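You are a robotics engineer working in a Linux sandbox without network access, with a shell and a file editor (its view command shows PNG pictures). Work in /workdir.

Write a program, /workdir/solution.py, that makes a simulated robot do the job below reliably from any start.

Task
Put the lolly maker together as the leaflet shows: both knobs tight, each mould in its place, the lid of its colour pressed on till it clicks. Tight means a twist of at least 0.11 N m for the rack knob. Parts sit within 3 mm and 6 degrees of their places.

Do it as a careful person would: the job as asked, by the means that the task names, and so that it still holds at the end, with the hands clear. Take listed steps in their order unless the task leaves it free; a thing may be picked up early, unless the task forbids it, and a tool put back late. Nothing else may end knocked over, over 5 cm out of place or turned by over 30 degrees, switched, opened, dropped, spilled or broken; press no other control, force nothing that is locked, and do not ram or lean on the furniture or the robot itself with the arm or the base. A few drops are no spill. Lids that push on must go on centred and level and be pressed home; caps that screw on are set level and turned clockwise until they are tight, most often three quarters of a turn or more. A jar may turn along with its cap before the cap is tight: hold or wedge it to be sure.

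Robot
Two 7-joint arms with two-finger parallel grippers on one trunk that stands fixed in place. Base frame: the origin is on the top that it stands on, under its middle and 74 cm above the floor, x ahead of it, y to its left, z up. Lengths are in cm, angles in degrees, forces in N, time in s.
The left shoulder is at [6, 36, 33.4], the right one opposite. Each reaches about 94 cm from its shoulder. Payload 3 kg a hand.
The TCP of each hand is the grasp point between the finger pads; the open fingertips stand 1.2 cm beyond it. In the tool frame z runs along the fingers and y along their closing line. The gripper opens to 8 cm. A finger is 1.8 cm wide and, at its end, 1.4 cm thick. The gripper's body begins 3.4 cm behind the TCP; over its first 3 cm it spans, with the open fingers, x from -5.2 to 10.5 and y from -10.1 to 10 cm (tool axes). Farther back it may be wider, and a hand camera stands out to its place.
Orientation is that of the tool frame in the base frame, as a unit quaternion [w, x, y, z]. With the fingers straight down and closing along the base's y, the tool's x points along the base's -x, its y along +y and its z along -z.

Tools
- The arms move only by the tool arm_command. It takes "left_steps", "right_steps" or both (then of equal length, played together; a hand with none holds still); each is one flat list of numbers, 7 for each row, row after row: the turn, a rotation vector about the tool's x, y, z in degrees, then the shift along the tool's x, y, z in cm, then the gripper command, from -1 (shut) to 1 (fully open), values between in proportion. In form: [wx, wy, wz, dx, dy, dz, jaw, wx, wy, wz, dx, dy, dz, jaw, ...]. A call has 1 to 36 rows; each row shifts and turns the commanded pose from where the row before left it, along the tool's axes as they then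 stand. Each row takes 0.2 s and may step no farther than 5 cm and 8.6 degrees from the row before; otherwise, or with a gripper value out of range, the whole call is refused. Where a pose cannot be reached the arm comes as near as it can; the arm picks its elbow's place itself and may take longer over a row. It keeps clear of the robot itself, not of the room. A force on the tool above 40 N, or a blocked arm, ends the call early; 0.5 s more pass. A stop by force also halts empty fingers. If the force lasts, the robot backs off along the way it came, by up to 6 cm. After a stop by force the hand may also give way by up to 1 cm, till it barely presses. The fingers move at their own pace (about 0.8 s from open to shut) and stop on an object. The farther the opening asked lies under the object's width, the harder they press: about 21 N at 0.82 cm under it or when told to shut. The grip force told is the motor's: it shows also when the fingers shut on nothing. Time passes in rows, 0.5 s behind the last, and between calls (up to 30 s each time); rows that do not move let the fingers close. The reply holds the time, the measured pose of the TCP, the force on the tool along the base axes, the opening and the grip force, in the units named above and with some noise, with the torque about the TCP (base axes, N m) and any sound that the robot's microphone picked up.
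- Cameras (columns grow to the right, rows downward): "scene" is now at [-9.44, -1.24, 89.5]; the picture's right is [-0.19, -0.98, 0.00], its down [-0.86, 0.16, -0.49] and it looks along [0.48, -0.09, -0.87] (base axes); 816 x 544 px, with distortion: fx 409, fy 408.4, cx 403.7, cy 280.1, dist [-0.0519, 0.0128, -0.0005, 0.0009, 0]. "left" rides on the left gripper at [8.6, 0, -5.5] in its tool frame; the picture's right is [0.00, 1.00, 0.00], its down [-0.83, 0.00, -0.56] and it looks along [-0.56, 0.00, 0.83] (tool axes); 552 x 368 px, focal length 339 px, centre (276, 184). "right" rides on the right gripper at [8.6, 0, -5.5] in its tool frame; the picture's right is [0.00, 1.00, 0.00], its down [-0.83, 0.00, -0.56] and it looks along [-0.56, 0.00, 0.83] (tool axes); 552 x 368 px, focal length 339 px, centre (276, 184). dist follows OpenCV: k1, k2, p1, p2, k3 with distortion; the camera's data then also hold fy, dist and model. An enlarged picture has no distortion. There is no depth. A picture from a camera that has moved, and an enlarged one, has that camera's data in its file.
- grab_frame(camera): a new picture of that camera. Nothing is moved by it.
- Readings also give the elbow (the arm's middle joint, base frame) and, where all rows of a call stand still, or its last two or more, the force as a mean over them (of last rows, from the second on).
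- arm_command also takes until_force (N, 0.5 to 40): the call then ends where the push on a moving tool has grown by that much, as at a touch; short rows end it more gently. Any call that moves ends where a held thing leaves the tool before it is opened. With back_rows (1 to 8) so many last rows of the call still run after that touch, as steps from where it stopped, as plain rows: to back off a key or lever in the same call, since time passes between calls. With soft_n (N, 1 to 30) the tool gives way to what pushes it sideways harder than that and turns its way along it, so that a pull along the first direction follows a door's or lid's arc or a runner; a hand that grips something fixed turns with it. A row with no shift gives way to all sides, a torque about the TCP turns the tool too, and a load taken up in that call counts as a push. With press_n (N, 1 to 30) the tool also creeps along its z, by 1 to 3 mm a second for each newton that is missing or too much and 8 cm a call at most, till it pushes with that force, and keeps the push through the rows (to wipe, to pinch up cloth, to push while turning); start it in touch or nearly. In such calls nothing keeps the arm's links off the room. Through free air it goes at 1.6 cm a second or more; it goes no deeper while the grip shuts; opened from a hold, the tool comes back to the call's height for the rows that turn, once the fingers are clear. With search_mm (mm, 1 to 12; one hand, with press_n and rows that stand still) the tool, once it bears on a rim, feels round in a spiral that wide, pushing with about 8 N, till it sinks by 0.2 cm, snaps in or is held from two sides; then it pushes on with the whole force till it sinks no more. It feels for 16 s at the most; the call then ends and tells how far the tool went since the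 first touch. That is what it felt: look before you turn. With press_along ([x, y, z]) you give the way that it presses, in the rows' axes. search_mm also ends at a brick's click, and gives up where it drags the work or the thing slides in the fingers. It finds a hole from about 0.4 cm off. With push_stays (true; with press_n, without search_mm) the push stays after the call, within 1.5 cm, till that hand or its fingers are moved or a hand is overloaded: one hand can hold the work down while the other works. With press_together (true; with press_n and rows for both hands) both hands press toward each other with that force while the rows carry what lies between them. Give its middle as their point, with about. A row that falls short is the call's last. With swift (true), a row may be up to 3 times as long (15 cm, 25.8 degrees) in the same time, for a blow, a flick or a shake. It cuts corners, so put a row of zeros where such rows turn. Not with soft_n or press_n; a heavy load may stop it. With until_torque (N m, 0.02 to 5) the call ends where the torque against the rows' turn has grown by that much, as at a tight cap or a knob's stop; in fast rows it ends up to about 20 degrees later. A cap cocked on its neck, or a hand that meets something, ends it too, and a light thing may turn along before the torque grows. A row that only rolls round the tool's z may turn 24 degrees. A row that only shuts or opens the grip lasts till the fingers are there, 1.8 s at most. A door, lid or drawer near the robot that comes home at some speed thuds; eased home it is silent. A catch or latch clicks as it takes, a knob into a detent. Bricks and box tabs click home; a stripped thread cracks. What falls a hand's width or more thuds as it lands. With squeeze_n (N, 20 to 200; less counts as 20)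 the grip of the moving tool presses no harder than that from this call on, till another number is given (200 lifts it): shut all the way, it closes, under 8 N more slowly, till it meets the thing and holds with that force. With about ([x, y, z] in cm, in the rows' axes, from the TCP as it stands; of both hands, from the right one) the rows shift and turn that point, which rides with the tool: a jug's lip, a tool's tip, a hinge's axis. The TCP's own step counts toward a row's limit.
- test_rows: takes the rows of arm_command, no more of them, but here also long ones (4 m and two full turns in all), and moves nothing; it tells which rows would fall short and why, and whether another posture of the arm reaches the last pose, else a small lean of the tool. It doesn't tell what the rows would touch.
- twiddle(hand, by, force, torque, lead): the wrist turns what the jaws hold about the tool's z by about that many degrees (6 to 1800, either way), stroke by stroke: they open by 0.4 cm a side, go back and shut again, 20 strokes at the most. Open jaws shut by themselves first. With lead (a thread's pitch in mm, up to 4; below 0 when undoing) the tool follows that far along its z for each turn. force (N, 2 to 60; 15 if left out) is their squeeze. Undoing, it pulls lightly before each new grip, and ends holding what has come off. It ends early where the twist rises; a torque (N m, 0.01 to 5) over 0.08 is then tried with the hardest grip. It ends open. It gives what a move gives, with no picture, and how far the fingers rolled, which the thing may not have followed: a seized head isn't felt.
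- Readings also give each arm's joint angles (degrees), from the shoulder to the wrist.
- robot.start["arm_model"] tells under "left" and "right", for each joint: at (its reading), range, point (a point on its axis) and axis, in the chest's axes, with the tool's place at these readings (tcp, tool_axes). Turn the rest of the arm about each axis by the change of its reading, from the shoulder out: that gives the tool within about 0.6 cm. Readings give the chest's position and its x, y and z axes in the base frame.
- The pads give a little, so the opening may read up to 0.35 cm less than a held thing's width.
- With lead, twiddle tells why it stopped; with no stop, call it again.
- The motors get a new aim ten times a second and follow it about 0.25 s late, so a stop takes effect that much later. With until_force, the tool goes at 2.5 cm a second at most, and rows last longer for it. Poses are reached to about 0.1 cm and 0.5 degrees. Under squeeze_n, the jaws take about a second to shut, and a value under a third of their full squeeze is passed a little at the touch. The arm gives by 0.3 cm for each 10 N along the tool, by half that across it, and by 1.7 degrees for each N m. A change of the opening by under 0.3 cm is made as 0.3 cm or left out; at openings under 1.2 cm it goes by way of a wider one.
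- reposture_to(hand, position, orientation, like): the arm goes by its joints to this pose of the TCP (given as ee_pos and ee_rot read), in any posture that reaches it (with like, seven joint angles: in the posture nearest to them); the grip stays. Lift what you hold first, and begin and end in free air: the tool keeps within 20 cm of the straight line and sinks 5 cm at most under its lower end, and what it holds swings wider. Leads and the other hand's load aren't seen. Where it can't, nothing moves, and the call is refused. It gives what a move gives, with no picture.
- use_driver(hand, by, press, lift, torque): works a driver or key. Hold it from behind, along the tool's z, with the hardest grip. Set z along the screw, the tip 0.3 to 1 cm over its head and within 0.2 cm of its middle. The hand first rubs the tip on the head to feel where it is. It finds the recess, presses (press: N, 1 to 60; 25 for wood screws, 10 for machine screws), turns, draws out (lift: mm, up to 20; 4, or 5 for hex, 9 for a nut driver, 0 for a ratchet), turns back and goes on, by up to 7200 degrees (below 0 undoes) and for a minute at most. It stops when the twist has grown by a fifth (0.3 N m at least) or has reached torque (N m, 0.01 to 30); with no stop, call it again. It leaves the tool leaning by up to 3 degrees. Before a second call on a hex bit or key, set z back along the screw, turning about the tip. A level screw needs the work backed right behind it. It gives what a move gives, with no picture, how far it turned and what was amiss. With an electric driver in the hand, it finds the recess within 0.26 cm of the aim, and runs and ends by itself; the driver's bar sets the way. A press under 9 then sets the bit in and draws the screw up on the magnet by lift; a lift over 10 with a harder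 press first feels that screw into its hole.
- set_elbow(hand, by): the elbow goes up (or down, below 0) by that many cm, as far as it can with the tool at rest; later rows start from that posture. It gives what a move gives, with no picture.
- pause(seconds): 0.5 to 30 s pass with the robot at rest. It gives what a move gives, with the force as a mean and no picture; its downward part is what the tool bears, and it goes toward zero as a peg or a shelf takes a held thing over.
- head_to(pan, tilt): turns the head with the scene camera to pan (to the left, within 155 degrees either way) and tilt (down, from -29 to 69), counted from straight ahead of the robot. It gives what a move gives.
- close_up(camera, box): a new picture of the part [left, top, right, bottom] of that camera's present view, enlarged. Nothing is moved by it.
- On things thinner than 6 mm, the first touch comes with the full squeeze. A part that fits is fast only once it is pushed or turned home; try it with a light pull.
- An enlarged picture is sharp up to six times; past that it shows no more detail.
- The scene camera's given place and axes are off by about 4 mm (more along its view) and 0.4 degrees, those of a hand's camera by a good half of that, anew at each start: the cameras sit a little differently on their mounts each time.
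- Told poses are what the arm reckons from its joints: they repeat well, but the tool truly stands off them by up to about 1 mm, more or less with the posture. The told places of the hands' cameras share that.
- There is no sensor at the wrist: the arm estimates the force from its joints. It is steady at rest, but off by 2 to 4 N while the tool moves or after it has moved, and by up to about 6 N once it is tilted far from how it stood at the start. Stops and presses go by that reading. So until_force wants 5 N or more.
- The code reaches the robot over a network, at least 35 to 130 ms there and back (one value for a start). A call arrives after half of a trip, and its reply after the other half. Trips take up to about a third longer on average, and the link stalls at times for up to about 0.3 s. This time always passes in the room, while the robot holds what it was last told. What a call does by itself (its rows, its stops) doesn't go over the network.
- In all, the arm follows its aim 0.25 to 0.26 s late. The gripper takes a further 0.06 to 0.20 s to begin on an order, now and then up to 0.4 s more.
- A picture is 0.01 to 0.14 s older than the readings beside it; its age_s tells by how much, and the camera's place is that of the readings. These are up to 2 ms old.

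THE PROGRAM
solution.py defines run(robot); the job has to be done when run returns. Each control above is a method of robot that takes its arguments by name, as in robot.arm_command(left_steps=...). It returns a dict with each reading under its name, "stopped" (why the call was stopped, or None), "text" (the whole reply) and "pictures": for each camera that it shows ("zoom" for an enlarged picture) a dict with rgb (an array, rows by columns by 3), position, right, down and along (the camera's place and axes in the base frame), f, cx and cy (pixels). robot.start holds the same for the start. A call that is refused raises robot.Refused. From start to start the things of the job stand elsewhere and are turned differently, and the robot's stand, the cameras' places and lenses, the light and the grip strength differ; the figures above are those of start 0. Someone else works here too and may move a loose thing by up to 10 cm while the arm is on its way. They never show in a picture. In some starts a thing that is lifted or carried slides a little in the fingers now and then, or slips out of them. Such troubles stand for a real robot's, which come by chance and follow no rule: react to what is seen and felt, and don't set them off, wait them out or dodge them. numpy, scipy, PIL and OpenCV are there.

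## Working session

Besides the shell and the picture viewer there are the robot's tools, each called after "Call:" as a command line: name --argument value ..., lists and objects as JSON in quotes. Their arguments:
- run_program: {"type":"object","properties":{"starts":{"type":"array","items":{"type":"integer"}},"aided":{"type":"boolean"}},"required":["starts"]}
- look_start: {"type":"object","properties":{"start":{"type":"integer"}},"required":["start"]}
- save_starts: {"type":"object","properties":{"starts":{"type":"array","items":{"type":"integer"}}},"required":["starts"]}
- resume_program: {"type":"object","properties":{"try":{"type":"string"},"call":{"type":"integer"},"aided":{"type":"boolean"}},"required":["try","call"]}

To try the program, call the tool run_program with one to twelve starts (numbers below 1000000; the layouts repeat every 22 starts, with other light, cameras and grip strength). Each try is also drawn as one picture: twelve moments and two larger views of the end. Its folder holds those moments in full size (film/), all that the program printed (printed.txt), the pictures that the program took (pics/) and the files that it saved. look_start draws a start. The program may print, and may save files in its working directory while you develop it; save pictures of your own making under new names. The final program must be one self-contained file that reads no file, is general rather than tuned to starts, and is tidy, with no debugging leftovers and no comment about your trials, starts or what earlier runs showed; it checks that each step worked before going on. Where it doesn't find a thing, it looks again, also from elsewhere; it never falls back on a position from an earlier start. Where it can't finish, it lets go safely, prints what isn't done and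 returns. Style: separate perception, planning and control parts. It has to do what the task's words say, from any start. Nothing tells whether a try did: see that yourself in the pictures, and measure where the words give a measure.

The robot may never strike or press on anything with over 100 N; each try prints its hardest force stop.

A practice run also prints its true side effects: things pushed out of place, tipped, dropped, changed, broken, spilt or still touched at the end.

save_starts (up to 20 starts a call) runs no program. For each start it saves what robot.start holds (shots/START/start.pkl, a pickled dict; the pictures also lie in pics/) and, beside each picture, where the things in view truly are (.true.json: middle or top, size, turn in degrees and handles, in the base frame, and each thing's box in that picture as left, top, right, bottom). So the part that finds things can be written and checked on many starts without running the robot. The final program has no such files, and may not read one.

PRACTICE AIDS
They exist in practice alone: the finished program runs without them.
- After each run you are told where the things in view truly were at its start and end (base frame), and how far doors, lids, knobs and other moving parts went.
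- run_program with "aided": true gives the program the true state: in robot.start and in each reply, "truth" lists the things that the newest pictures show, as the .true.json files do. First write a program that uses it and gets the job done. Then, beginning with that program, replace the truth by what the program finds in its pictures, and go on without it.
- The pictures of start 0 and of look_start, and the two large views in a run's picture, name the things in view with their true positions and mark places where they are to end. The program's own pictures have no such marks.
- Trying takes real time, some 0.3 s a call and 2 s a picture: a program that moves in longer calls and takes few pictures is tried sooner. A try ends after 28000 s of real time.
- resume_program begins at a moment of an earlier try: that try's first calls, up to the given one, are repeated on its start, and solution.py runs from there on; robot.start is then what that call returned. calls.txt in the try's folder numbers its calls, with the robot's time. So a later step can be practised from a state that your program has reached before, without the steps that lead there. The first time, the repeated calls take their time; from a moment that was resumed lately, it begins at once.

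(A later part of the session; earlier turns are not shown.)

```bash
cd /workdir && wc -l src/* && cat src/45_handler.py
```

```text
   218 src/00_base.py
    65 src/05_things.py
   299 src/10_views.py
   354 src/12_search.py
    37 src/15_world.py
   255 src/20_kin.py
   297 src/25_grips.py
   103 src/30_control.py
    53 src/32_motion.py
    41 src/35_eyes.py
   289 src/40_scout.py
   306 src/45_handler.py
   181 src/50_job.py
  2498 total


# ======================================================================
# The job: handling the things
# ======================================================================

# For each kind: how far over its seat it first meets anything, and how far over its seat it may end.
ENTRY = {"rack": STUD_TOP - POST_TOP, "knob": STUD_TOP - RACK_TOP, "mould": RACK_TOP - PLATE_TOP, "lid": 0.7}
SLACK = {"rack": 0.35, "knob": 1.1, "mould": 0.25, "lid": 0.45}
NUDGES = [(0, 0, 0), *circle(0.17, 0, 6)[[0, 3, 1, 4, 2, 5]]]
TIGHT = 0.22    # N m
TRIAL_LIFT = 3.4    # lifted by this much, a lid's stick is still in its mould and the mould still in the rack


class Handler:
    """Picks things up, passes them on, puts them in their places, screws and presses."""

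    def __init__(self, scout, planner):
        self.scout, self.planner = scout, planner
        self.eyes, self.motion, self.arms, self.world = scout.eyes, scout.motion, scout.arms, scout.world
        self.exits = {}    # for each hand that is down among the things, the shift that takes it out again
        self.grips = {}

    def hover(self, reach):
        """Travels to where the straight way to a pose begins, and comes to rest there."""
        self.motion.go(reach.hand, reach.q)
        if reach.hand in self.world.held:
            self.arms.rest(reach.hand)
        else:
            self.arms.set_gap(reach.hand, reach.gap)

    def advance(self, hand, goal, way, force=7.0):
        """Goes straight in to the goal, or until it is stopped twice at one place; returns how far it stopped short."""
        arms, step, short = self.arms, 0.5, np.inf
        self.exits.setdefault(hand, (way, arms.pose(hand).p @ way))
        while True:
            stopped = arms.move(hand, goal, step, until_force=force)
            self.motion.check_grip(hand)
            if not stopped:
                arms.settle(hand, goal, 0.08, 0.5)
            step, before, short = 0.25, short, norm(goal.p - arms.pose(hand).p)
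            log("  advance", hand, "short", goal.p - arms.pose(hand).p, "force", arms.force(hand))  #DEV
            if not stopped or short < 0.35 or short > before - 0.3:
                return short

    def enter(self, hand, goal, way):
        """Brings an empty hand to the goal."""
        self.exits[hand] = way, self.arms.pose(hand).p @ way
        self.arms.move(hand, goal.shifted(way * min(5.0, (self.arms.pose(hand).p - goal.p) @ way)), 1.5)
        if self.advance(hand, goal, way) > 0.4:
            raise Trouble(f"the {hand} hand is stopped on its way in")

    def withdraw(self, hand):
        if hand in self.exits:
            way, level = self.exits.pop(hand)
            pose = self.arms.pose(hand)
            rise = max(level - pose.p @ way, 0.1)
            rows = self.arms.rows_to(hand, pose.shifted(min(rise, 2.0) * way), 0.5)
            rows += self.arms.rows_to(hand, pose.shifted(rise * way), 1.3, pose.shifted(min(rise, 2.0) * way))
            self.arms.play(hand, rows)
            self.motion.check_grip(hand)

    def let_go(self, hand, gap):
        self.world.held.pop(hand, None)
        self.arms.set_gap(hand, gap)
        self.withdraw(hand)

    def close_on(self, hand, width, name):
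        self.arms.set_gap(hand, 0)
        log("  closed", hand, "gap", self.arms.gap(hand), "for", width, "force", self.arms.force(hand))  #DEV
        if not max(width - 0.55, EMPTY) < self.arms.gap(hand) < width + 0.7:
            self.let_go(hand, width + 1.5)
            raise Trouble(f"the {hand} hand has missed the {name}")

    def take(self, thing, reach):
        """Closes on a thing where the reach has it, and notes it as held."""
        hand, grip = reach.hand, reach.grip
        self.enter(hand, reach.tool, reach.way)
        self.close_on(hand, grip.width, thing)
        self.grips[hand] = grip
        self.world.held[hand] = replace(thing, pose=grip.holds, views=())

    def pick(self, thing, reach, seat, shunned):
        """Lifts a loose thing and returns the hand that holds it."""
        for tries_left in (2, 1, 0):
            log("pick", thing, thing.centre, "tilt", thing.pose.tilt, reach.hand, reach.grip.use, reach.grip.lean, reach.grip.width, reach.gap, "cost", reach.cost, reach.q)  #DEV
            self.motion.park(other_hand(reach.hand))
            self.hover(reach)
            site, before = thing.pose.local(reach.tool.p), thing
            thing = self.scout.confirm(before, reach.hand, len(shunned) < 2)
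            site = thing.pose(site if thing.kind == "rack" else site * Z) - before.pose(site if thing.kind == "rack" else site * Z)
            turned = norm(rotvec(before.pose.R.T @ thing.pose.R)) if thing.kind == "rack" else angle_between(thing.pose.axis, before.pose.axis)
            if not tries_left or (norm(site) < 0.35 and turned < (1.5 if thing.kind == "rack" else 4)):
                break
            reach = self.planner.pick(thing, seat, shunned)
            if not reach:
                raise Trouble(f"there is no grip on the {thing}")
        self.take(thing, replace(reach, tool=reach.tool.shifted(site)))
        self.world.loose.remove(thing)
        self.withdraw(reach.hand)
        _TAG[0] = "held"  #DEV
        self.scout.check_held(reach.hand, [self.eyes.look(reach.hand)])
        return reach.hand

    def pass_over(self, giver):
        """Passes a thing to the other hand; False if there is no way to."""
        world, arms, taker = self.world, self.arms, other_hand(giver)
        q = self.planner.meeting(giver)
        if q is None:
            return False
        self.motion.park(taker)
        self.motion.go(giver, q)
        arms.rest(giver)
        _TAG[0] = "pass"  #DEV
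        self.scout.check_held(giver, [self.eyes.look(giver)])
        for tries_left in (1, 0):
            reach = self.planner.take_over(giver, arms.joints(giver))
            if not reach:
                return False
            log("pass", arms.pose(giver).p, arms.joints(giver), reach.tool.p, reach.q, reach.cost)  #DEV
            self.hover(reach)
            self.motion.check_grip(giver)
            before = world.in_hand(giver, arms.pose(giver))
            self.scout.check_held(giver, [self.eyes.look(giver), self.eyes.look(taker, before.centre, 18)])
            thing = world.in_hand(giver, arms.pose(giver))
            if not tries_left or angle_between(thing.pose.axis, before.pose.axis) < 6:
                break
        rot = swing(reach.tool.axis, -thing.pose.axis) @ reach.tool.R
        self.take(thing, replace(reach, tool=Pose(thing.pose(reach.grip.tool.p), rot), way=thing.pose.axis))
        tool = arms.pose(giver)
        self.exits[giver] = -tool.axis, 7 - tool.p @ tool.axis
        self.let_go(giver, arms.gap(giver) + 2.4)
        self.withdraw(taker)
        return True

    def set_down(self, hand):
        """Puts a held thing on a free part of the table and returns the place."""
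        arms = self.arms
        reach = self.planner.set_down(hand, self.world.held[hand], self.grips[hand].width)
        if not reach:
            raise Trouble(f"there is no room to put the {self.world.held[hand]} down")
        log("set down", hand, reach.tool.p)  #DEV
        self.motion.park(other_hand(hand))
        self.hover(reach)
        self.advance(hand, reach.tool, Z, force=5.0)
        place = self.world.in_hand(hand, arms.pose(hand)).centre
        self.let_go(hand, reach.gap)
        return place

    def aim(self, hand, seat):
        """Looks, and returns the tool pose that puts the held thing in its seat, turned as it is now."""
        world = self.world
        _TAG[0] = "aim"  #DEV
        view = self.eyes.look(hand)
        self.motion.check_grip(hand)
        self.scout.check_held(hand, [view])
        self.scout.check_stand(view)
        thing, target = world.in_hand(hand, self.arms.pose(hand)), world.stand.pose @ seat
        if thing.kind == "rack":
            target = target @ flat_pose(0, 0, 0, 180 * (thing.pose.R[:, 0] @ target.R[:, 0] < 0))
        else:
            target = Pose(target.p, swing(thing.pose.axis, Z) @ thing.pose.R)
        return tool_for(world.held[hand], target)

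    def sight_stand(self, thing, reach, seat):
        """Looks at the stand from where the hand will bring a thing that is going to block its view."""
        placing = self.planner.place(reach.hand, thing.at(reach.grip.holds), seat, reach.grip.width, thing)
        if placing:
            self.motion.park(other_hand(reach.hand))
            self.hover(placing)
            _TAG[0] = "sight"  #DEV
            self.scout.check_stand(self.eyes.look(reach.hand))

    def place(self, hand, seat):
        """Puts the held thing in its seat and lets go; False if it cannot go there with this grip."""
        world, arms = self.world, self.arms
        for _ in range(3):
            reach = self.planner.place(hand, world.held[hand], seat, self.grips[hand].width)
            if not reach:
                return False
            log("place", hand, reach.tool.p, "tilt", 180 - reach.tool.tilt, reach.gap, "cost", reach.cost, reach.q)  #DEV
            self.motion.park(other_hand(hand))
            self.hover(reach)
            goal = self.aim(hand, seat)
            if norm(goal.p - reach.tool.p) < 0.8 and norm(rotvec(goal.R.T @ reach.tool.R)) < 6:
                break
        self.put_in(hand, seat, goal, reach.gap)
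        return True

    def put_in(self, hand, seat, goal, gap):
        """Lowers the held thing into its seat, presses it on if it is a lid, lets go and checks it."""
        thing, clicks = replace(self.world.held[hand], pose=seat), self.arms.clicks
        self.lower(hand, seat, goal)
        if thing.kind == "lid" and not thing.fast:
            thing.fast = self.press(hand, clicks)
        thing.fast |= thing.kind in ("rack", "mould")
        self.let_go(hand, gap)
        if self.scout.check_seated(thing, hand) > SLACK[thing.kind] + 0.45:
            raise Trouble(f"the {thing} sits too high")
        self.world.mounted.append(thing)

    def lower(self, hand, seat, goal):
        """Lowers the held thing into its seat, with a fresh look just over it and small shifts if it sticks.

        A thing that may have caught is never lifted out again, for the stand would come with it.
        """
        arms, kind = self.arms, self.world.held[hand].kind
        over = (ENTRY[kind] + 0.7) * Z
        self.exits.setdefault(hand, (Z, arms.pose(hand).p[2]))
        arms.move(hand, Pose((*goal.p[:2], arms.pose(hand).p[2]), goal.R), 1.0)
        if self.advance(hand, goal.shifted(over), Z) > 0.5:
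            raise Trouble(f"the {kind} meets something over its place")
        goal, start = self.aim(hand, seat), over
        for nudge in NUDGES:
            arms.settle(hand, goal.shifted(start + nudge))
            height = self.sink(hand, goal.shifted(nudge), SLACK[kind])
            if height < SLACK[kind]:
                return
            start = (height + 0.35) * Z
        if kind != "knob" and height > ENTRY[kind] - 0.3:
            raise Trouble(f"the {kind} does not go into its place")

    def sink(self, hand, goal, slack):
        """Goes down to the goal, or until the held thing bears on something twice at one height; returns that height."""
        arms, heights = self.arms, [np.inf]
        while len(heights) < 5:
            pose = arms.pose(hand)
            near = Pose((*goal.p[:2], min(goal.p[2] + slack + 0.3, pose.p[2] - 0.05)), goal.R)
            rows = arms.rows_to(hand, near, 0.35) + arms.rows_to(hand, goal.shifted(-0.1 * Z), 0.12, near)
            arms.play(hand, rows, until_force=5.5)
            self.motion.check_grip(hand)
            heights.append(arms.pose(hand).p[2] - goal.p[2])
            log("  sunk", arms.pose(hand).p - goal.p, "force", arms.force(hand))  #DEV
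            if heights[-1] < slack or heights[-1] > heights[-2] - 0.15:
                break
        return heights[-1]

    def press(self, hand, clicks):
        """Presses down, ever harder until there has been a click; False if there is none."""
        arms = self.arms
        for force in (12, 20, 30):
            arms.play(hand, arms.still_rows(hand, 6), press_n=force, press_along=(-arms.pose(hand).R[2]).tolist())
            log("  press", force, arms.pose(hand).p, arms.force(hand))  #DEV
            if arms.clicks > clicks:
                return True
        return False

    def reseat(self, lid):
        """Lifts a lid that has not clicked a little way: either its mould comes along, or it is pressed on afresh."""
        world, arms = self.world, self.arms
        at, seat = lid.pose((0, 0, 2.2)), lid.pose
        reach = cheapest(self.planner.at_stand(hand, at, range(0, 360, 15), 3.4) for hand in HANDS)
        if not reach:
            raise Trouble(f"there is no way to the {lid}")
        hand = reach.hand
        self.motion.park(other_hand(hand))
        self.grasp_stand(reach, at, 1.45, lid)
        world.mounted.remove(lid)
        world.held[hand] = lid.at(arms.pose(hand).inverse() @ world.stand.pose @ seat)
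        self.grips[hand] = Grip(PLACE, world.held[hand].pose.inverse(), 1.45, reach.gap, 0.0)
        arms.move(hand, arms.pose(hand).shifted(TRIAL_LIFT * Z), 0.5)
        goal = self.aim(hand, seat)
        world.held[hand].fast = self.scout.is_lifted(world.seated("mould", seat.shifted(-MOULD_HEIGHT * Z)), hand)
        self.put_in(hand, seat, goal, reach.gap)
        if not world.seated("lid", seat).fast:
            raise Trouble(f"the {lid} does not click")

    def grasp_stand(self, reach, at, width, name):
        """Closes a hand on a part of the stand."""
        self.hover(reach)
        _TAG[0] = "grasp"  #DEV
        self.scout.check_stand(self.eyes.look(reach.hand))
        self.enter(reach.hand, Pose(self.world.stand.pose(at), reach.tool.R), Z)
        self.close_on(reach.hand, width, name)

    def screw(self, knob):
        """Screws a knob down until it is tight, while the other hand holds the stand by the far end."""
        world, arms = self.world, self.arms
        at = knob.pose((0, 0, FINGERTIP + 0.85))    # the turning fingers have to stay well over the rack
        far = vec(-knob.pose.p[0], 0, POST_TOP + 0.1)
        hold = self.planner.to_hold(far, at)
        if not hold:
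            raise Trouble("the stand cannot be held")
        holder, hand = hold.hand, other_hand(hold.hand)
        self.motion.park(hand)
        self.grasp_stand(hold, far, 2.6, "stand")
        reach = self.planner.to_knob(hand, at, arms.joints(holder))
        if not reach:
            self.motion.barred[holder].append(hold.q)
            raise Trouble("there is no way to the knob")
        log("screw", hand, reach.q, hold.q)  #DEV
        self.grasp_stand(reach, at, 2.62, "knob")
        middle = arms.pose(hand).p
        for _ in range(7):
            stopped = arms.call("twiddle", hand=hand, by=600, lead=1.0, torque=TIGHT)
            log("  twiddled", arms.pose(hand).p - middle, arms.gap(hand), arms.force(holder), arms.joints(hand)[6])  #DEV
            if stopped:
                break
            pose = arms.pose(hand)
            arms.set_gap(hand, reach.gap)
            arms.move(hand, Pose((*middle[:2], max(pose.p[2], middle[2] - 0.2)), swing(pose.axis, -Z) @ pose.R))
        self.let_go(hand, reach.gap)
        knob.fast = self.scout.check_seated(knob, hand) < 0.33 and "twist" in (stopped or "")
        self.let_go(holder, hold.gap)
        if not knob.fast:
            raise Trouble("the knob is not down and tight")
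```

```bash
cd /workdir && cat src/00_base.py src/05_things.py src/15_world.py src/30_control.py src/32_motion.py src/35_eyes.py
```

```text
"""Puts the lolly maker together: rack, two knobs, six moulds, six lids.

Lengths are in cm, angles in degrees and forces in N, in the robot's base frame.
The file has five parts: geometry, perception, planning, control and the job.
"""
import copy
import itertools
from dataclasses import dataclass, field, replace
from functools import cached_property

import cv2
import numpy as np
from scipy import ndimage
from scipy.linalg import block_diag
from scipy.spatial.transform import Rotation

# ======================================================================
# Geometry
# ======================================================================

X, Y, Z = np.eye(3)
HANDS = ("left", "right")


class Trouble(Exception):
    """A step did not work; the caller may look again and retry."""


MISHAPS = (Trouble, ValueError, IndexError, cv2.error)    # the latter come of pictures that show too little


def vec(*values):
    return np.array(values, float)


def norm(v):
    return np.linalg.norm(v, axis=-1)


def unit(v):
    return v / np.maximum(norm(v), 1e-9)[..., None]


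def turn(axis, degrees):
    return Rotation.from_rotvec(np.multiply(axis, degrees), degrees=True).as_matrix()


def rotvec(rot):
    return Rotation.from_matrix(rot).as_rotvec(degrees=True)


def angle_between(a, b):
    return np.degrees(np.arccos(np.clip(np.sum(unit(a) * unit(b), -1), -1, 1)))


def swing(a, b):
    """The shortest rotation that takes direction a to direction b."""
    return turn(unit(np.cross(a, b) + 1e-9 * X), angle_between(a, b))


def direction(heading, tilt=90.0):
    """The unit vector that leans from the vertical by tilt, toward heading."""
    return turn(Z, heading) @ turn(Y, tilt) @ Z


def heading_of(v):
    return np.degrees(np.arctan2(v[1], v[0]))


class Pose:
    """A rigid placement: position p and rotation matrix R."""

    def __init__(self, p=(0, 0, 0), R=np.eye(3)):
        self.p, self.R = np.array(p, float), np.array(R, float)

    def __matmul__(self, other):
        return Pose(self.p + self.R @ other.p, self.R @ other.R)

    def __call__(self, points):
        return np.asarray(points) @ self.R.T + self.p

    def local(self, points):
        return (np.asarray(points) - self.p) @ self.R

    def inverse(self):
        return Pose(-self.R.T @ self.p, self.R.T)

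    def shifted(self, by):
        return Pose(self.p + by, self.R)

    @property
    def axis(self):
        return self.R[:, 2]

    @property
    def yaw(self):
        return heading_of(self.R[:, 0])

    @property
    def tilt(self):
        return angle_between(self.axis, Z)


def flat_pose(x, y, z, yaw):
    return Pose((x, y, z), turn(Z, yaw))


def axis_pose(p, axis):
    """The pose with its z along the axis and its y level."""
    return Pose(p, turn(Z, heading_of(axis)) @ turn(Y, angle_between(axis, Z)))


def pointing_down(yaw, pitch=0.0):
    """Tool rotation with the fingers down and the hand's camera looking toward yaw."""
    return turn(Z, yaw) @ np.diag([-1.0, 1.0, -1.0]) @ turn(Y, pitch)


class Solid:
    @cached_property
    def bounds(self):
        corners = self.corners()
        return corners.min(0), corners.max(0)


class Box(Solid):
    def __init__(self, pose, half):
        self.pose, self.half = pose, np.array(half, float)
        self.reach = norm(self.half)

    def moved(self, by):
        return Box(by @ self.pose, self.half)

    def distance(self, points):
        over = np.abs(self.pose.local(points)) - self.half
        return norm(np.maximum(over, 0)) + np.minimum(over.max(-1), 0)

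    def corners(self):
        return self.pose(np.array(list(itertools.product((-1, 1), repeat=3))) * self.half)

    def surface(self, spacing):
        ticks = [np.linspace(-h, h, int(np.ceil(2 * h / spacing)) + 1) for h in self.half]
        grid = np.stack(np.meshgrid(*ticks), -1).reshape(-1, 3)
        return self.pose(grid[(np.abs(grid) > self.half - 1e-6).any(1)])


class Cone(Solid):
    """A truncated cone along its pose's z, from (z0, r0) to (z1, r1)."""

    def __init__(self, pose, z0, r0, z1, r1):
        self.pose, self.ends = pose, (z0, r0, z1, r1)
        self.reach = np.hypot(max(abs(z0), abs(z1)), max(r0, r1))

    def moved(self, by):
        return Cone(by @ self.pose, *self.ends)

    def distance(self, points):
        z0, r0, z1, r1 = self.ends
        q = self.pose.local(points)
        side = norm(q[..., :2]) - np.interp(q[..., 2], (z0, z1), (r0, r1))
        end = np.maximum(z0 - q[..., 2], q[..., 2] - z1)
        return np.hypot(np.maximum(side, 0), np.maximum(end, 0)) + np.minimum(np.maximum(side, end), 0)

    def corners(self, count=24):
        z0, r0, z1, r1 = self.ends
        return self.pose(np.vstack([circle(r0, z0, count), circle(r1, z1, count)]))

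    def surface(self, spacing):
        z0, r0, z1, r1 = self.ends
        rings = np.linspace((r0, z0), (r1, z1), int((z1 - z0) / spacing) + 2)
        return self.pose(np.vstack([circle(r, z, int(7 * r / spacing) + 4) for r, z in rings]))


def circle(radius, z, count, centre=(0, 0)):
    a = np.arange(count) * 2 * np.pi / count
    return np.stack([centre[0] + radius * np.cos(a), centre[1] + radius * np.sin(a), np.full(count, z)], 1)


def box_between(low, high):
    low, high = vec(*low), vec(*high)
    return Box(Pose((low + high) / 2), np.abs(high - low) / 2)


def distance_to(solids, points, limit=12.0):
    """Signed distance from each point to the nearest of the solids, up to the limit."""
    flat = np.reshape(points, (-1, 3))
    best, low, high = np.full(len(flat), float(limit)), flat.min(0), flat.max(0)
    x, y, z = flat.T.copy()
    for solid in solids:
        start, end = solid.bounds[0] - limit, solid.bounds[1] + limit
        if (start < high).all() and (end > low).all():
            near = np.flatnonzero((z < end[2]) & (x > start[0]) & (x < end[0]) & (y > start[1]) & (y < end[1]))
            best[near] = np.minimum(best[near], solid.distance(flat[near]))
    return best.reshape(np.shape(points)[:-1])


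# The gripper, in its tool frame.
CAMERA_AT = vec(8.6, 0, -5.5)
CAMERA_PITCH = 34.16
FINGERTIP = 1.2
EMPTY = 0.12    # an opening under this holds nothing
HAND_BODY = [
    box_between((-2.0, -10.1, -3.4), (2.0, 10.1, -12.0)),
    box_between((-5.2, -1.5, -4.5), (-2.0, 1.5, -8.1)),
    Box(Pose((8.9, 0, -6.75), turn(Y, -CAMERA_PITCH)), (1.2, 1.5, 1.2)),
    Box(Pose((5.1, 0, -8.4), turn(Y, -22)), (3.0, 0.5, 0.5)),
]


def finger_boxes(gap):
    return [box_between((-x, side * (gap / 2 + inner), z0), (x, side * (gap / 2 + outer), z1))
            for side in (-1, 1)
            for x, inner, outer, z0, z1 in ((0.9, 0.0, 1.45, FINGERTIP, -0.6),
                                            (1.0, 0.8, 1.95, -0.75, -1.5),
                                            (1.05, 1.1, 2.55, -1.7, -3.4))]


def hand_boxes(tool, gap, body=True):
    return [box.moved(tool) for box in finger_boxes(gap) + HAND_BODY * body]


# The things of the job, each in its own frame.
HOME = Pose()
COLOURS = ("red", "yellow", "green")
PLATE_TOP, POST_TOP, STUD_TOP, RACK_THICK = 0.8, 4.0, 6.0, 0.8
RACK_TOP = POST_TOP + RACK_THICK
STUDS = [(-10.8, 0.0), (10.8, 0.0)]
SEATS = [(x, y) for y in (2.9, -2.9) for x in (-5.6, 0.0, 5.6)]
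BORE = 1.66
MOULD_HEIGHT, KNOB_HEIGHT, KNOB_CHAMFER, HANDLE_TOP, STICK_END = 6.6, 1.5, 0.3, 3.4, -4.8
TRAY_TOP, TRAY_HALF, TRAY_RIM, HOLDER_TOP = 0.8, vec(13.5, 13.0), 0.8, 5.6
CLUTTER_TOP = HOLDER_TOP + HANDLE_TOP + 0.8
LEAFLET_SIZE, LEAFLET_LEAN = (42.0, 29.7), 30.0
LEAFLET_FACE = Pose((0, 0, 0.5), turn(X, 90 - LEAFLET_LEAN))


def upright_at(x, y):
    return Pose((x, y, 0))


SOLIDS = {
    "mould": [Cone(HOME, 0, 1.3, MOULD_HEIGHT, 1.75)],
    "lid": [Cone(HOME, 0.4, 0.73, HANDLE_TOP, 0.73), Cone(HOME, 0, 2.1, 0.4, 2.1), Cone(HOME, -0.6, 1.42, 0, 1.52),
            box_between((-0.5, -0.2, STICK_END), (0.5, 0.2, -0.6))],
    "knob": [Cone(HOME, KNOB_CHAMFER, 1.31, KNOB_HEIGHT, 1.31), Cone(HOME, 0, 0.75, KNOB_CHAMFER, 1.31)],
    "rack": [box_between((-8.4, -5.4, 0), (8.4, 5.4, RACK_THICK)), box_between((-10.8, -1.2, 0), (10.8, 1.2, RACK_THICK)),
             *(Cone(upright_at(*at), 0, 1.34, RACK_THICK, 1.34) for at in STUDS)],
    "stand": [box_between((-12.5, -5.8, 0), (12.5, 5.8, PLATE_TOP)),
              *(Cone(upright_at(*at), PLATE_TOP, 1.1, POST_TOP, 0.9) for at in STUDS),
              *(Cone(upright_at(*at), POST_TOP, 0.3, STUD_TOP, 0.3) for at in STUDS)],
    "tray": [box_between((*-TRAY_HALF, 0), (*TRAY_HALF, TRAY_TOP))],
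    "holders": [box_between((-10.0, y - 1.6, TRAY_TOP), (10.0, y + 1.6, HOLDER_TOP)) for y in (0.0, 7.5)],
    "leaflet": [box_between((-21.0, 0, -0.4), (21.0, 29.7, 0)).moved(LEAFLET_FACE),
                box_between((-21.0, 0, 0), (21.0, 18.8, 0.5)), box_between((-15.0, 8.0, 0), (15.0, 17.0, 14.0))],
}
SKIN = {kind: np.vstack([solid.surface(0.6) for solid in SOLIDS[kind]]) for kind in ("mould", "lid", "knob", "rack")}
MIDDLE = {"mould": MOULD_HEIGHT / 2, "lid": -0.7, "knob": KNOB_HEIGHT / 2}


@dataclass(eq=False)
class Thing:
    kind: str
    colour: str
    pose: Pose
    views: tuple = ()    # the views in which it was found
    fast: bool = False    # screwed tight, or clicked on

    @property
    def solids(self):
        return [solid.moved(self.pose) for solid in SOLIDS[self.kind]]

    @property
    def centre(self):
        return self.pose((0, 0, MIDDLE.get(self.kind, 0)))

    def at(self, pose):
        return replace(self, pose=pose)

    def __str__(self):
        return f"{self.colour} {self.kind}" if self.colour in COLOURS else self.kind


def solids_of(things):
    return [solid for thing in things for solid in thing.solids]


class World:
    """What is known, at present, about the things on the table."""

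    def __init__(self):
        self.table = self.stand = self.leaflet = None
        self.fixtures = []    # the trays and the holders
        self.loose = []       # the rack and the parts that wait their turn
        self.mounted = []     # what has been put on the stand, in the stand's frame
        self.held = {}        # what each hand holds, in its tool frame
        self.backdrop = []    # the solids that stand for what is behind the table
        self.ceiling = LEAFLET_FACE((0, LEAFLET_SIZE[1], 0))[2] + 0.8    # the arms travel above this height

    def on_stand(self, thing):
        return thing.at(self.stand.pose @ thing.pose)

    @property
    def standing(self):
        """Everything but the loose and the held things."""
        return [thing for thing in (self.leaflet, self.stand) if thing] + self.fixtures + [*map(self.on_stand, self.mounted)]

    def others(self, thing=None):
        return [other for other in self.standing + self.loose if other is not thing]

    def in_hand(self, hand, tool):
        return self.held[hand].at(tool @ self.held[hand].pose)

    def is_on_stand(self, thing):
        return bool((np.abs(self.stand.pose.local(thing.centre))[:2] < SOLIDS["stand"][0].half[:2] + 1).all())

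    def seated(self, kind, seat):
        return next((thing for thing in self.mounted if thing.kind == kind and norm(thing.pose.p - seat.p) < 2), None)

    def count(self, kind, colour=None):
        return sum(thing.kind == kind and colour in (None, thing.colour)
                   for thing in (*self.loose, *self.mounted, *self.held.values()))


# ======================================================================
# Control
# ======================================================================

def other_hand(hand):
    return HANDS[1 - HANDS.index(hand)]


class Arms:
    """Moves the two arms and keeps their latest readings."""

    def __init__(self, robot):
        self.robot, self.reply = robot, robot.start
        chest = vec(*robot.start["chest position"])
        self.chains = {hand: Chain(robot.start["arm_model"][hand], chest) for hand in HANDS}
        self.clicks = 0
        self.jaw = {hand: min(self.gap(hand) / 4 - 1, 1.0) for hand in HANDS}

    def pose(self, hand):
        w, x, y, z = self.reply[f"{hand}_ee_rot"]
        return Pose(self.reply[f"{hand}_ee_pos"], Rotation.from_quat((x, y, z, w)).as_matrix())

    def joints(self, hand):
        return vec(*self.reply[f"{hand}_joint angles"])

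    def gap(self, hand):
        return self.reply[f"{hand}_finger_gap"]

    def force(self, hand):
        return vec(*self.reply[f"{hand}_contact_force"])

    def call(self, name, **arguments):
        """Runs one control and returns why it stopped early, if it did."""
        try:
            reply = getattr(self.robot, name)(**arguments)
        except self.robot.Refused as refusal:
            raise Trouble(f"{name} was refused: {refusal}") from None
        self.reply = reply
        self.clicks += any(sound in str(reply.get("heard")) for sound in ("snap", "click"))
        _T[0] = reply["t"]; _extra = {k: v for k, v in reply.items() if k not in self.robot.start and not any(w in k for w in ("joints allow", "truth", "mean", "stopped", "stops so far"))}  #DEV
        if reply["stopped"] or _extra: log("   ", name, "STOP" if reply["stopped"] else "", (reply["stopped"] or "").split(";")[0], _extra or "")  #DEV
        return reply["stopped"]

    def rows_to(self, hand, goal, step, start=None, turn_step=6.0):
        """Rows along the straight line from the start, or the present pose, to the goal."""
        start = start or self.pose(hand)
        whole_turn, whole_shift = rotvec(start.R.T @ goal.R), goal.p - start.p
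        count = int(max(1, np.ceil(norm(whole_shift) / step), np.ceil(norm(whole_turn) / turn_step)))
        return [[*(whole_turn / count), *(whole_shift / count @ start.R @ turn(whole_turn, k / count)), self.jaw[hand]]
                for k in range(count)]

    def still_rows(self, hand, count):
        return [[0, 0, 0, 0, 0, 0, self.jaw[hand]]] * count

    def rest(self, hand):
        return self.play(hand, self.still_rows(hand, 1))

    def play(self, hand, rows, **options):
        for first in range(0, len(rows), 36):
            steps = [float(value) for row in rows[first:first + 36] for value in row]
            stopped = self.call("arm_command", **{f"{hand}_steps": steps}, **options)
            if stopped:
                return stopped
        return None

    def move(self, hand, goal, step=2.0, **options):
        return self.play(hand, self.rows_to(hand, goal, step), **options)

    def trace(self, hand, poses, step=2.0):
        legs = itertools.pairwise([self.pose(hand), *poses])
        return self.play(hand, [row for start, goal in legs for row in self.rows_to(hand, goal, step, start)])

    def settle(self, hand, goal, within=0.04, degrees=0.2):
        """Trims the pose with small moves until it is the goal."""
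        for _ in range(4):
            pose = self.pose(hand)
            if norm(goal.p - pose.p) < within and norm(rotvec(pose.R.T @ goal.R)) < degrees:
                break
            self.play(hand, self.rows_to(hand, goal, 1.0) + self.still_rows(hand, 1))

    def set_gap(self, hand, gap):
        self.jaw[hand] = float(np.clip(gap / 4 - 1, -1, 1))
        self.rest(hand)

    def take_posture(self, hand, q):
        """Goes by the joints, in pieces short enough to keep to the straight way between two postures."""
        chain, start = self.chains[hand], self.joints(hand)
        pieces = int(np.max(np.abs(q - start) / (35, 30, 45, 35, 60, 45, 120))) + 1
        for before, via in itertools.pairwise(np.linspace(start, q, pieces + 1)):
            pose = chain.pose(via)
            x, y, z, w = Rotation.from_matrix(pose.R).as_quat().tolist()
            try:
                stopped = self.call("reposture_to", hand=hand, position=pose.p.tolist(), orientation=[w, x, y, z],
                                    like=via.tolist())
            except Trouble:
                log("    reposture refused", self.joints(hand), via, str(__import__("sys").exc_info()[1])[-110:])  #DEV
                stopped = self.trace(hand, [chain.pose(step) for step in np.linspace(before, via, 4)[1:]])
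            if np.abs(self.joints(hand) - via).max() > 15: log("    posture differs", via, self.joints(hand))  #DEV
            if stopped:
                return stopped
        return None


class Motion:
    """Takes the arms round the things on the table."""

    PARKED = vec(-30, -15, 0, 105, 0, 88, -20)

    def __init__(self, arms, world):
        self.arms, self.world = arms, world
        self.barred = {hand: [] for hand in HANDS}    # the postures that an arm has failed to get to

    def space(self, hand, other_q=None, load=None):
        """The room for one arm, with the other one where it is or at other_q."""
        other, chains, world = other_hand(hand), self.arms.chains, self.world
        other_q = self.arms.joints(other) if other_q is None else other_q
        things = world.others()
        if other in world.held:
            things.append(world.held[other].at(chains[other].pose(other_q) @ world.held[other].pose))
        return Space(chains[hand], solids_of(things) + world.backdrop, world.ceiling, chains[other], other_q,
                     load or world.held.get(hand), self.barred[hand])

    def check_grip(self, hand):
        if hand in self.world.held and self.arms.gap(hand) < EMPTY:
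            raise Trouble(f"the {self.world.held.pop(hand)} slipped out of the {hand} hand")

    def go(self, hand, q):
        """Moves one arm to a posture."""
        arms, failure = self.arms, "does not arrive"
        goal = arms.chains[hand].pose(q)
        for _ in range(3):
            path = self.space(hand).path(arms.joints(hand), q)
            if path is None:
                failure = "finds no way"
                break
            stopped = next(filter(None, (arms.take_posture(hand, via) for via in path)), None)
            self.check_grip(hand)
            if stopped and "force" in stopped:
                failure = "met something on its way"
                break
            pose = arms.pose(hand)
            if norm(pose.p - goal.p) < 0.7 and norm(rotvec(pose.R.T @ goal.R)) < 3:
                return
        self.barred[hand].append(q)
        raise Trouble(f"the {hand} arm {failure}")

    def park(self, hand):
        if np.abs(self.arms.joints(hand) - self.PARKED).max() > 8:
            self.go(hand, self.PARKED)

    def choices(self, hand, poses, costs):
        """The cost and posture of each way to any of the tool poses, the cheapest first, with the other arm parked."""
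        index, q, effort = self.space(hand, self.PARKED).postures(poses, self.arms.joints(hand))
        return sorted(zip(np.take(costs, index) + effort, q), key=lambda choice: choice[0])


class Eyes:
    """Takes the pictures."""

    def __init__(self, arms):
        self.arms = arms
        self.cameras = {name: Camera(name, 0.6 if name == "scene" else 0.25) for name in ("scene", *HANDS)}

    def look(self, name, at=None, width=None):
        """A view from a camera; with at and width, enlarged to show that many cm round that point."""
        robot = self.arms.robot
        if at is None:
            picture = robot.grab_frame(camera=name)["pictures"][name]
        else:
            picture = robot.close_up(camera=name, box=self._box(name, at, width))["pictures"]["zoom"]
        view = View(picture, self.cameras[name])
        mask = self._robot_outline(name)
        view.mask_robot(*mask)
        _keep(view, picture, name, ([(b.pose.p, b.pose.R, b.half) for b in mask[0]], *mask[1:]))  #DEV
        return view

    def _box(self, name, at, width):
        lens = self.arms.robot.start["pictures"][name]
        eye = self.arms.pose(name) @ CAMERA_IN_TOOL if name in HANDS else told_pose(lens)
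        size, point = vec(*lens["rgb"].shape[1::-1]), eye.local(at)
        scale = lens["f"] / max(point[2], 1.0)
        half = size / 2 * np.clip(scale * width / size[0], 1 / 6, 1)
        middle = np.clip(vec(lens["cx"], lens["cy"]) + scale * point[:2], half, size - half)
        return [*map(float, middle - half), *map(float, middle + half)]

    def _robot_outline(self, name):
        """The boxes and balls that cover what a camera may see of the robot."""
        arms, boxes = self.arms, []
        centres, radii = [MAST[1].pose((0, 0, z)) for z in range(0, 80, 4)], [4.5] * 20
        for hand, chain in arms.chains.items():
            shown = chain.link < (4 if hand == name else 7)
            boxes += hand_boxes(arms.pose(hand), arms.gap(hand), body=hand != name)
            centres += list(chain.balls(arms.joints(hand))[0, shown])
            radii += list(chain.radii[shown] + 1.2 * (hand != name))
        return boxes, centres, radii
```

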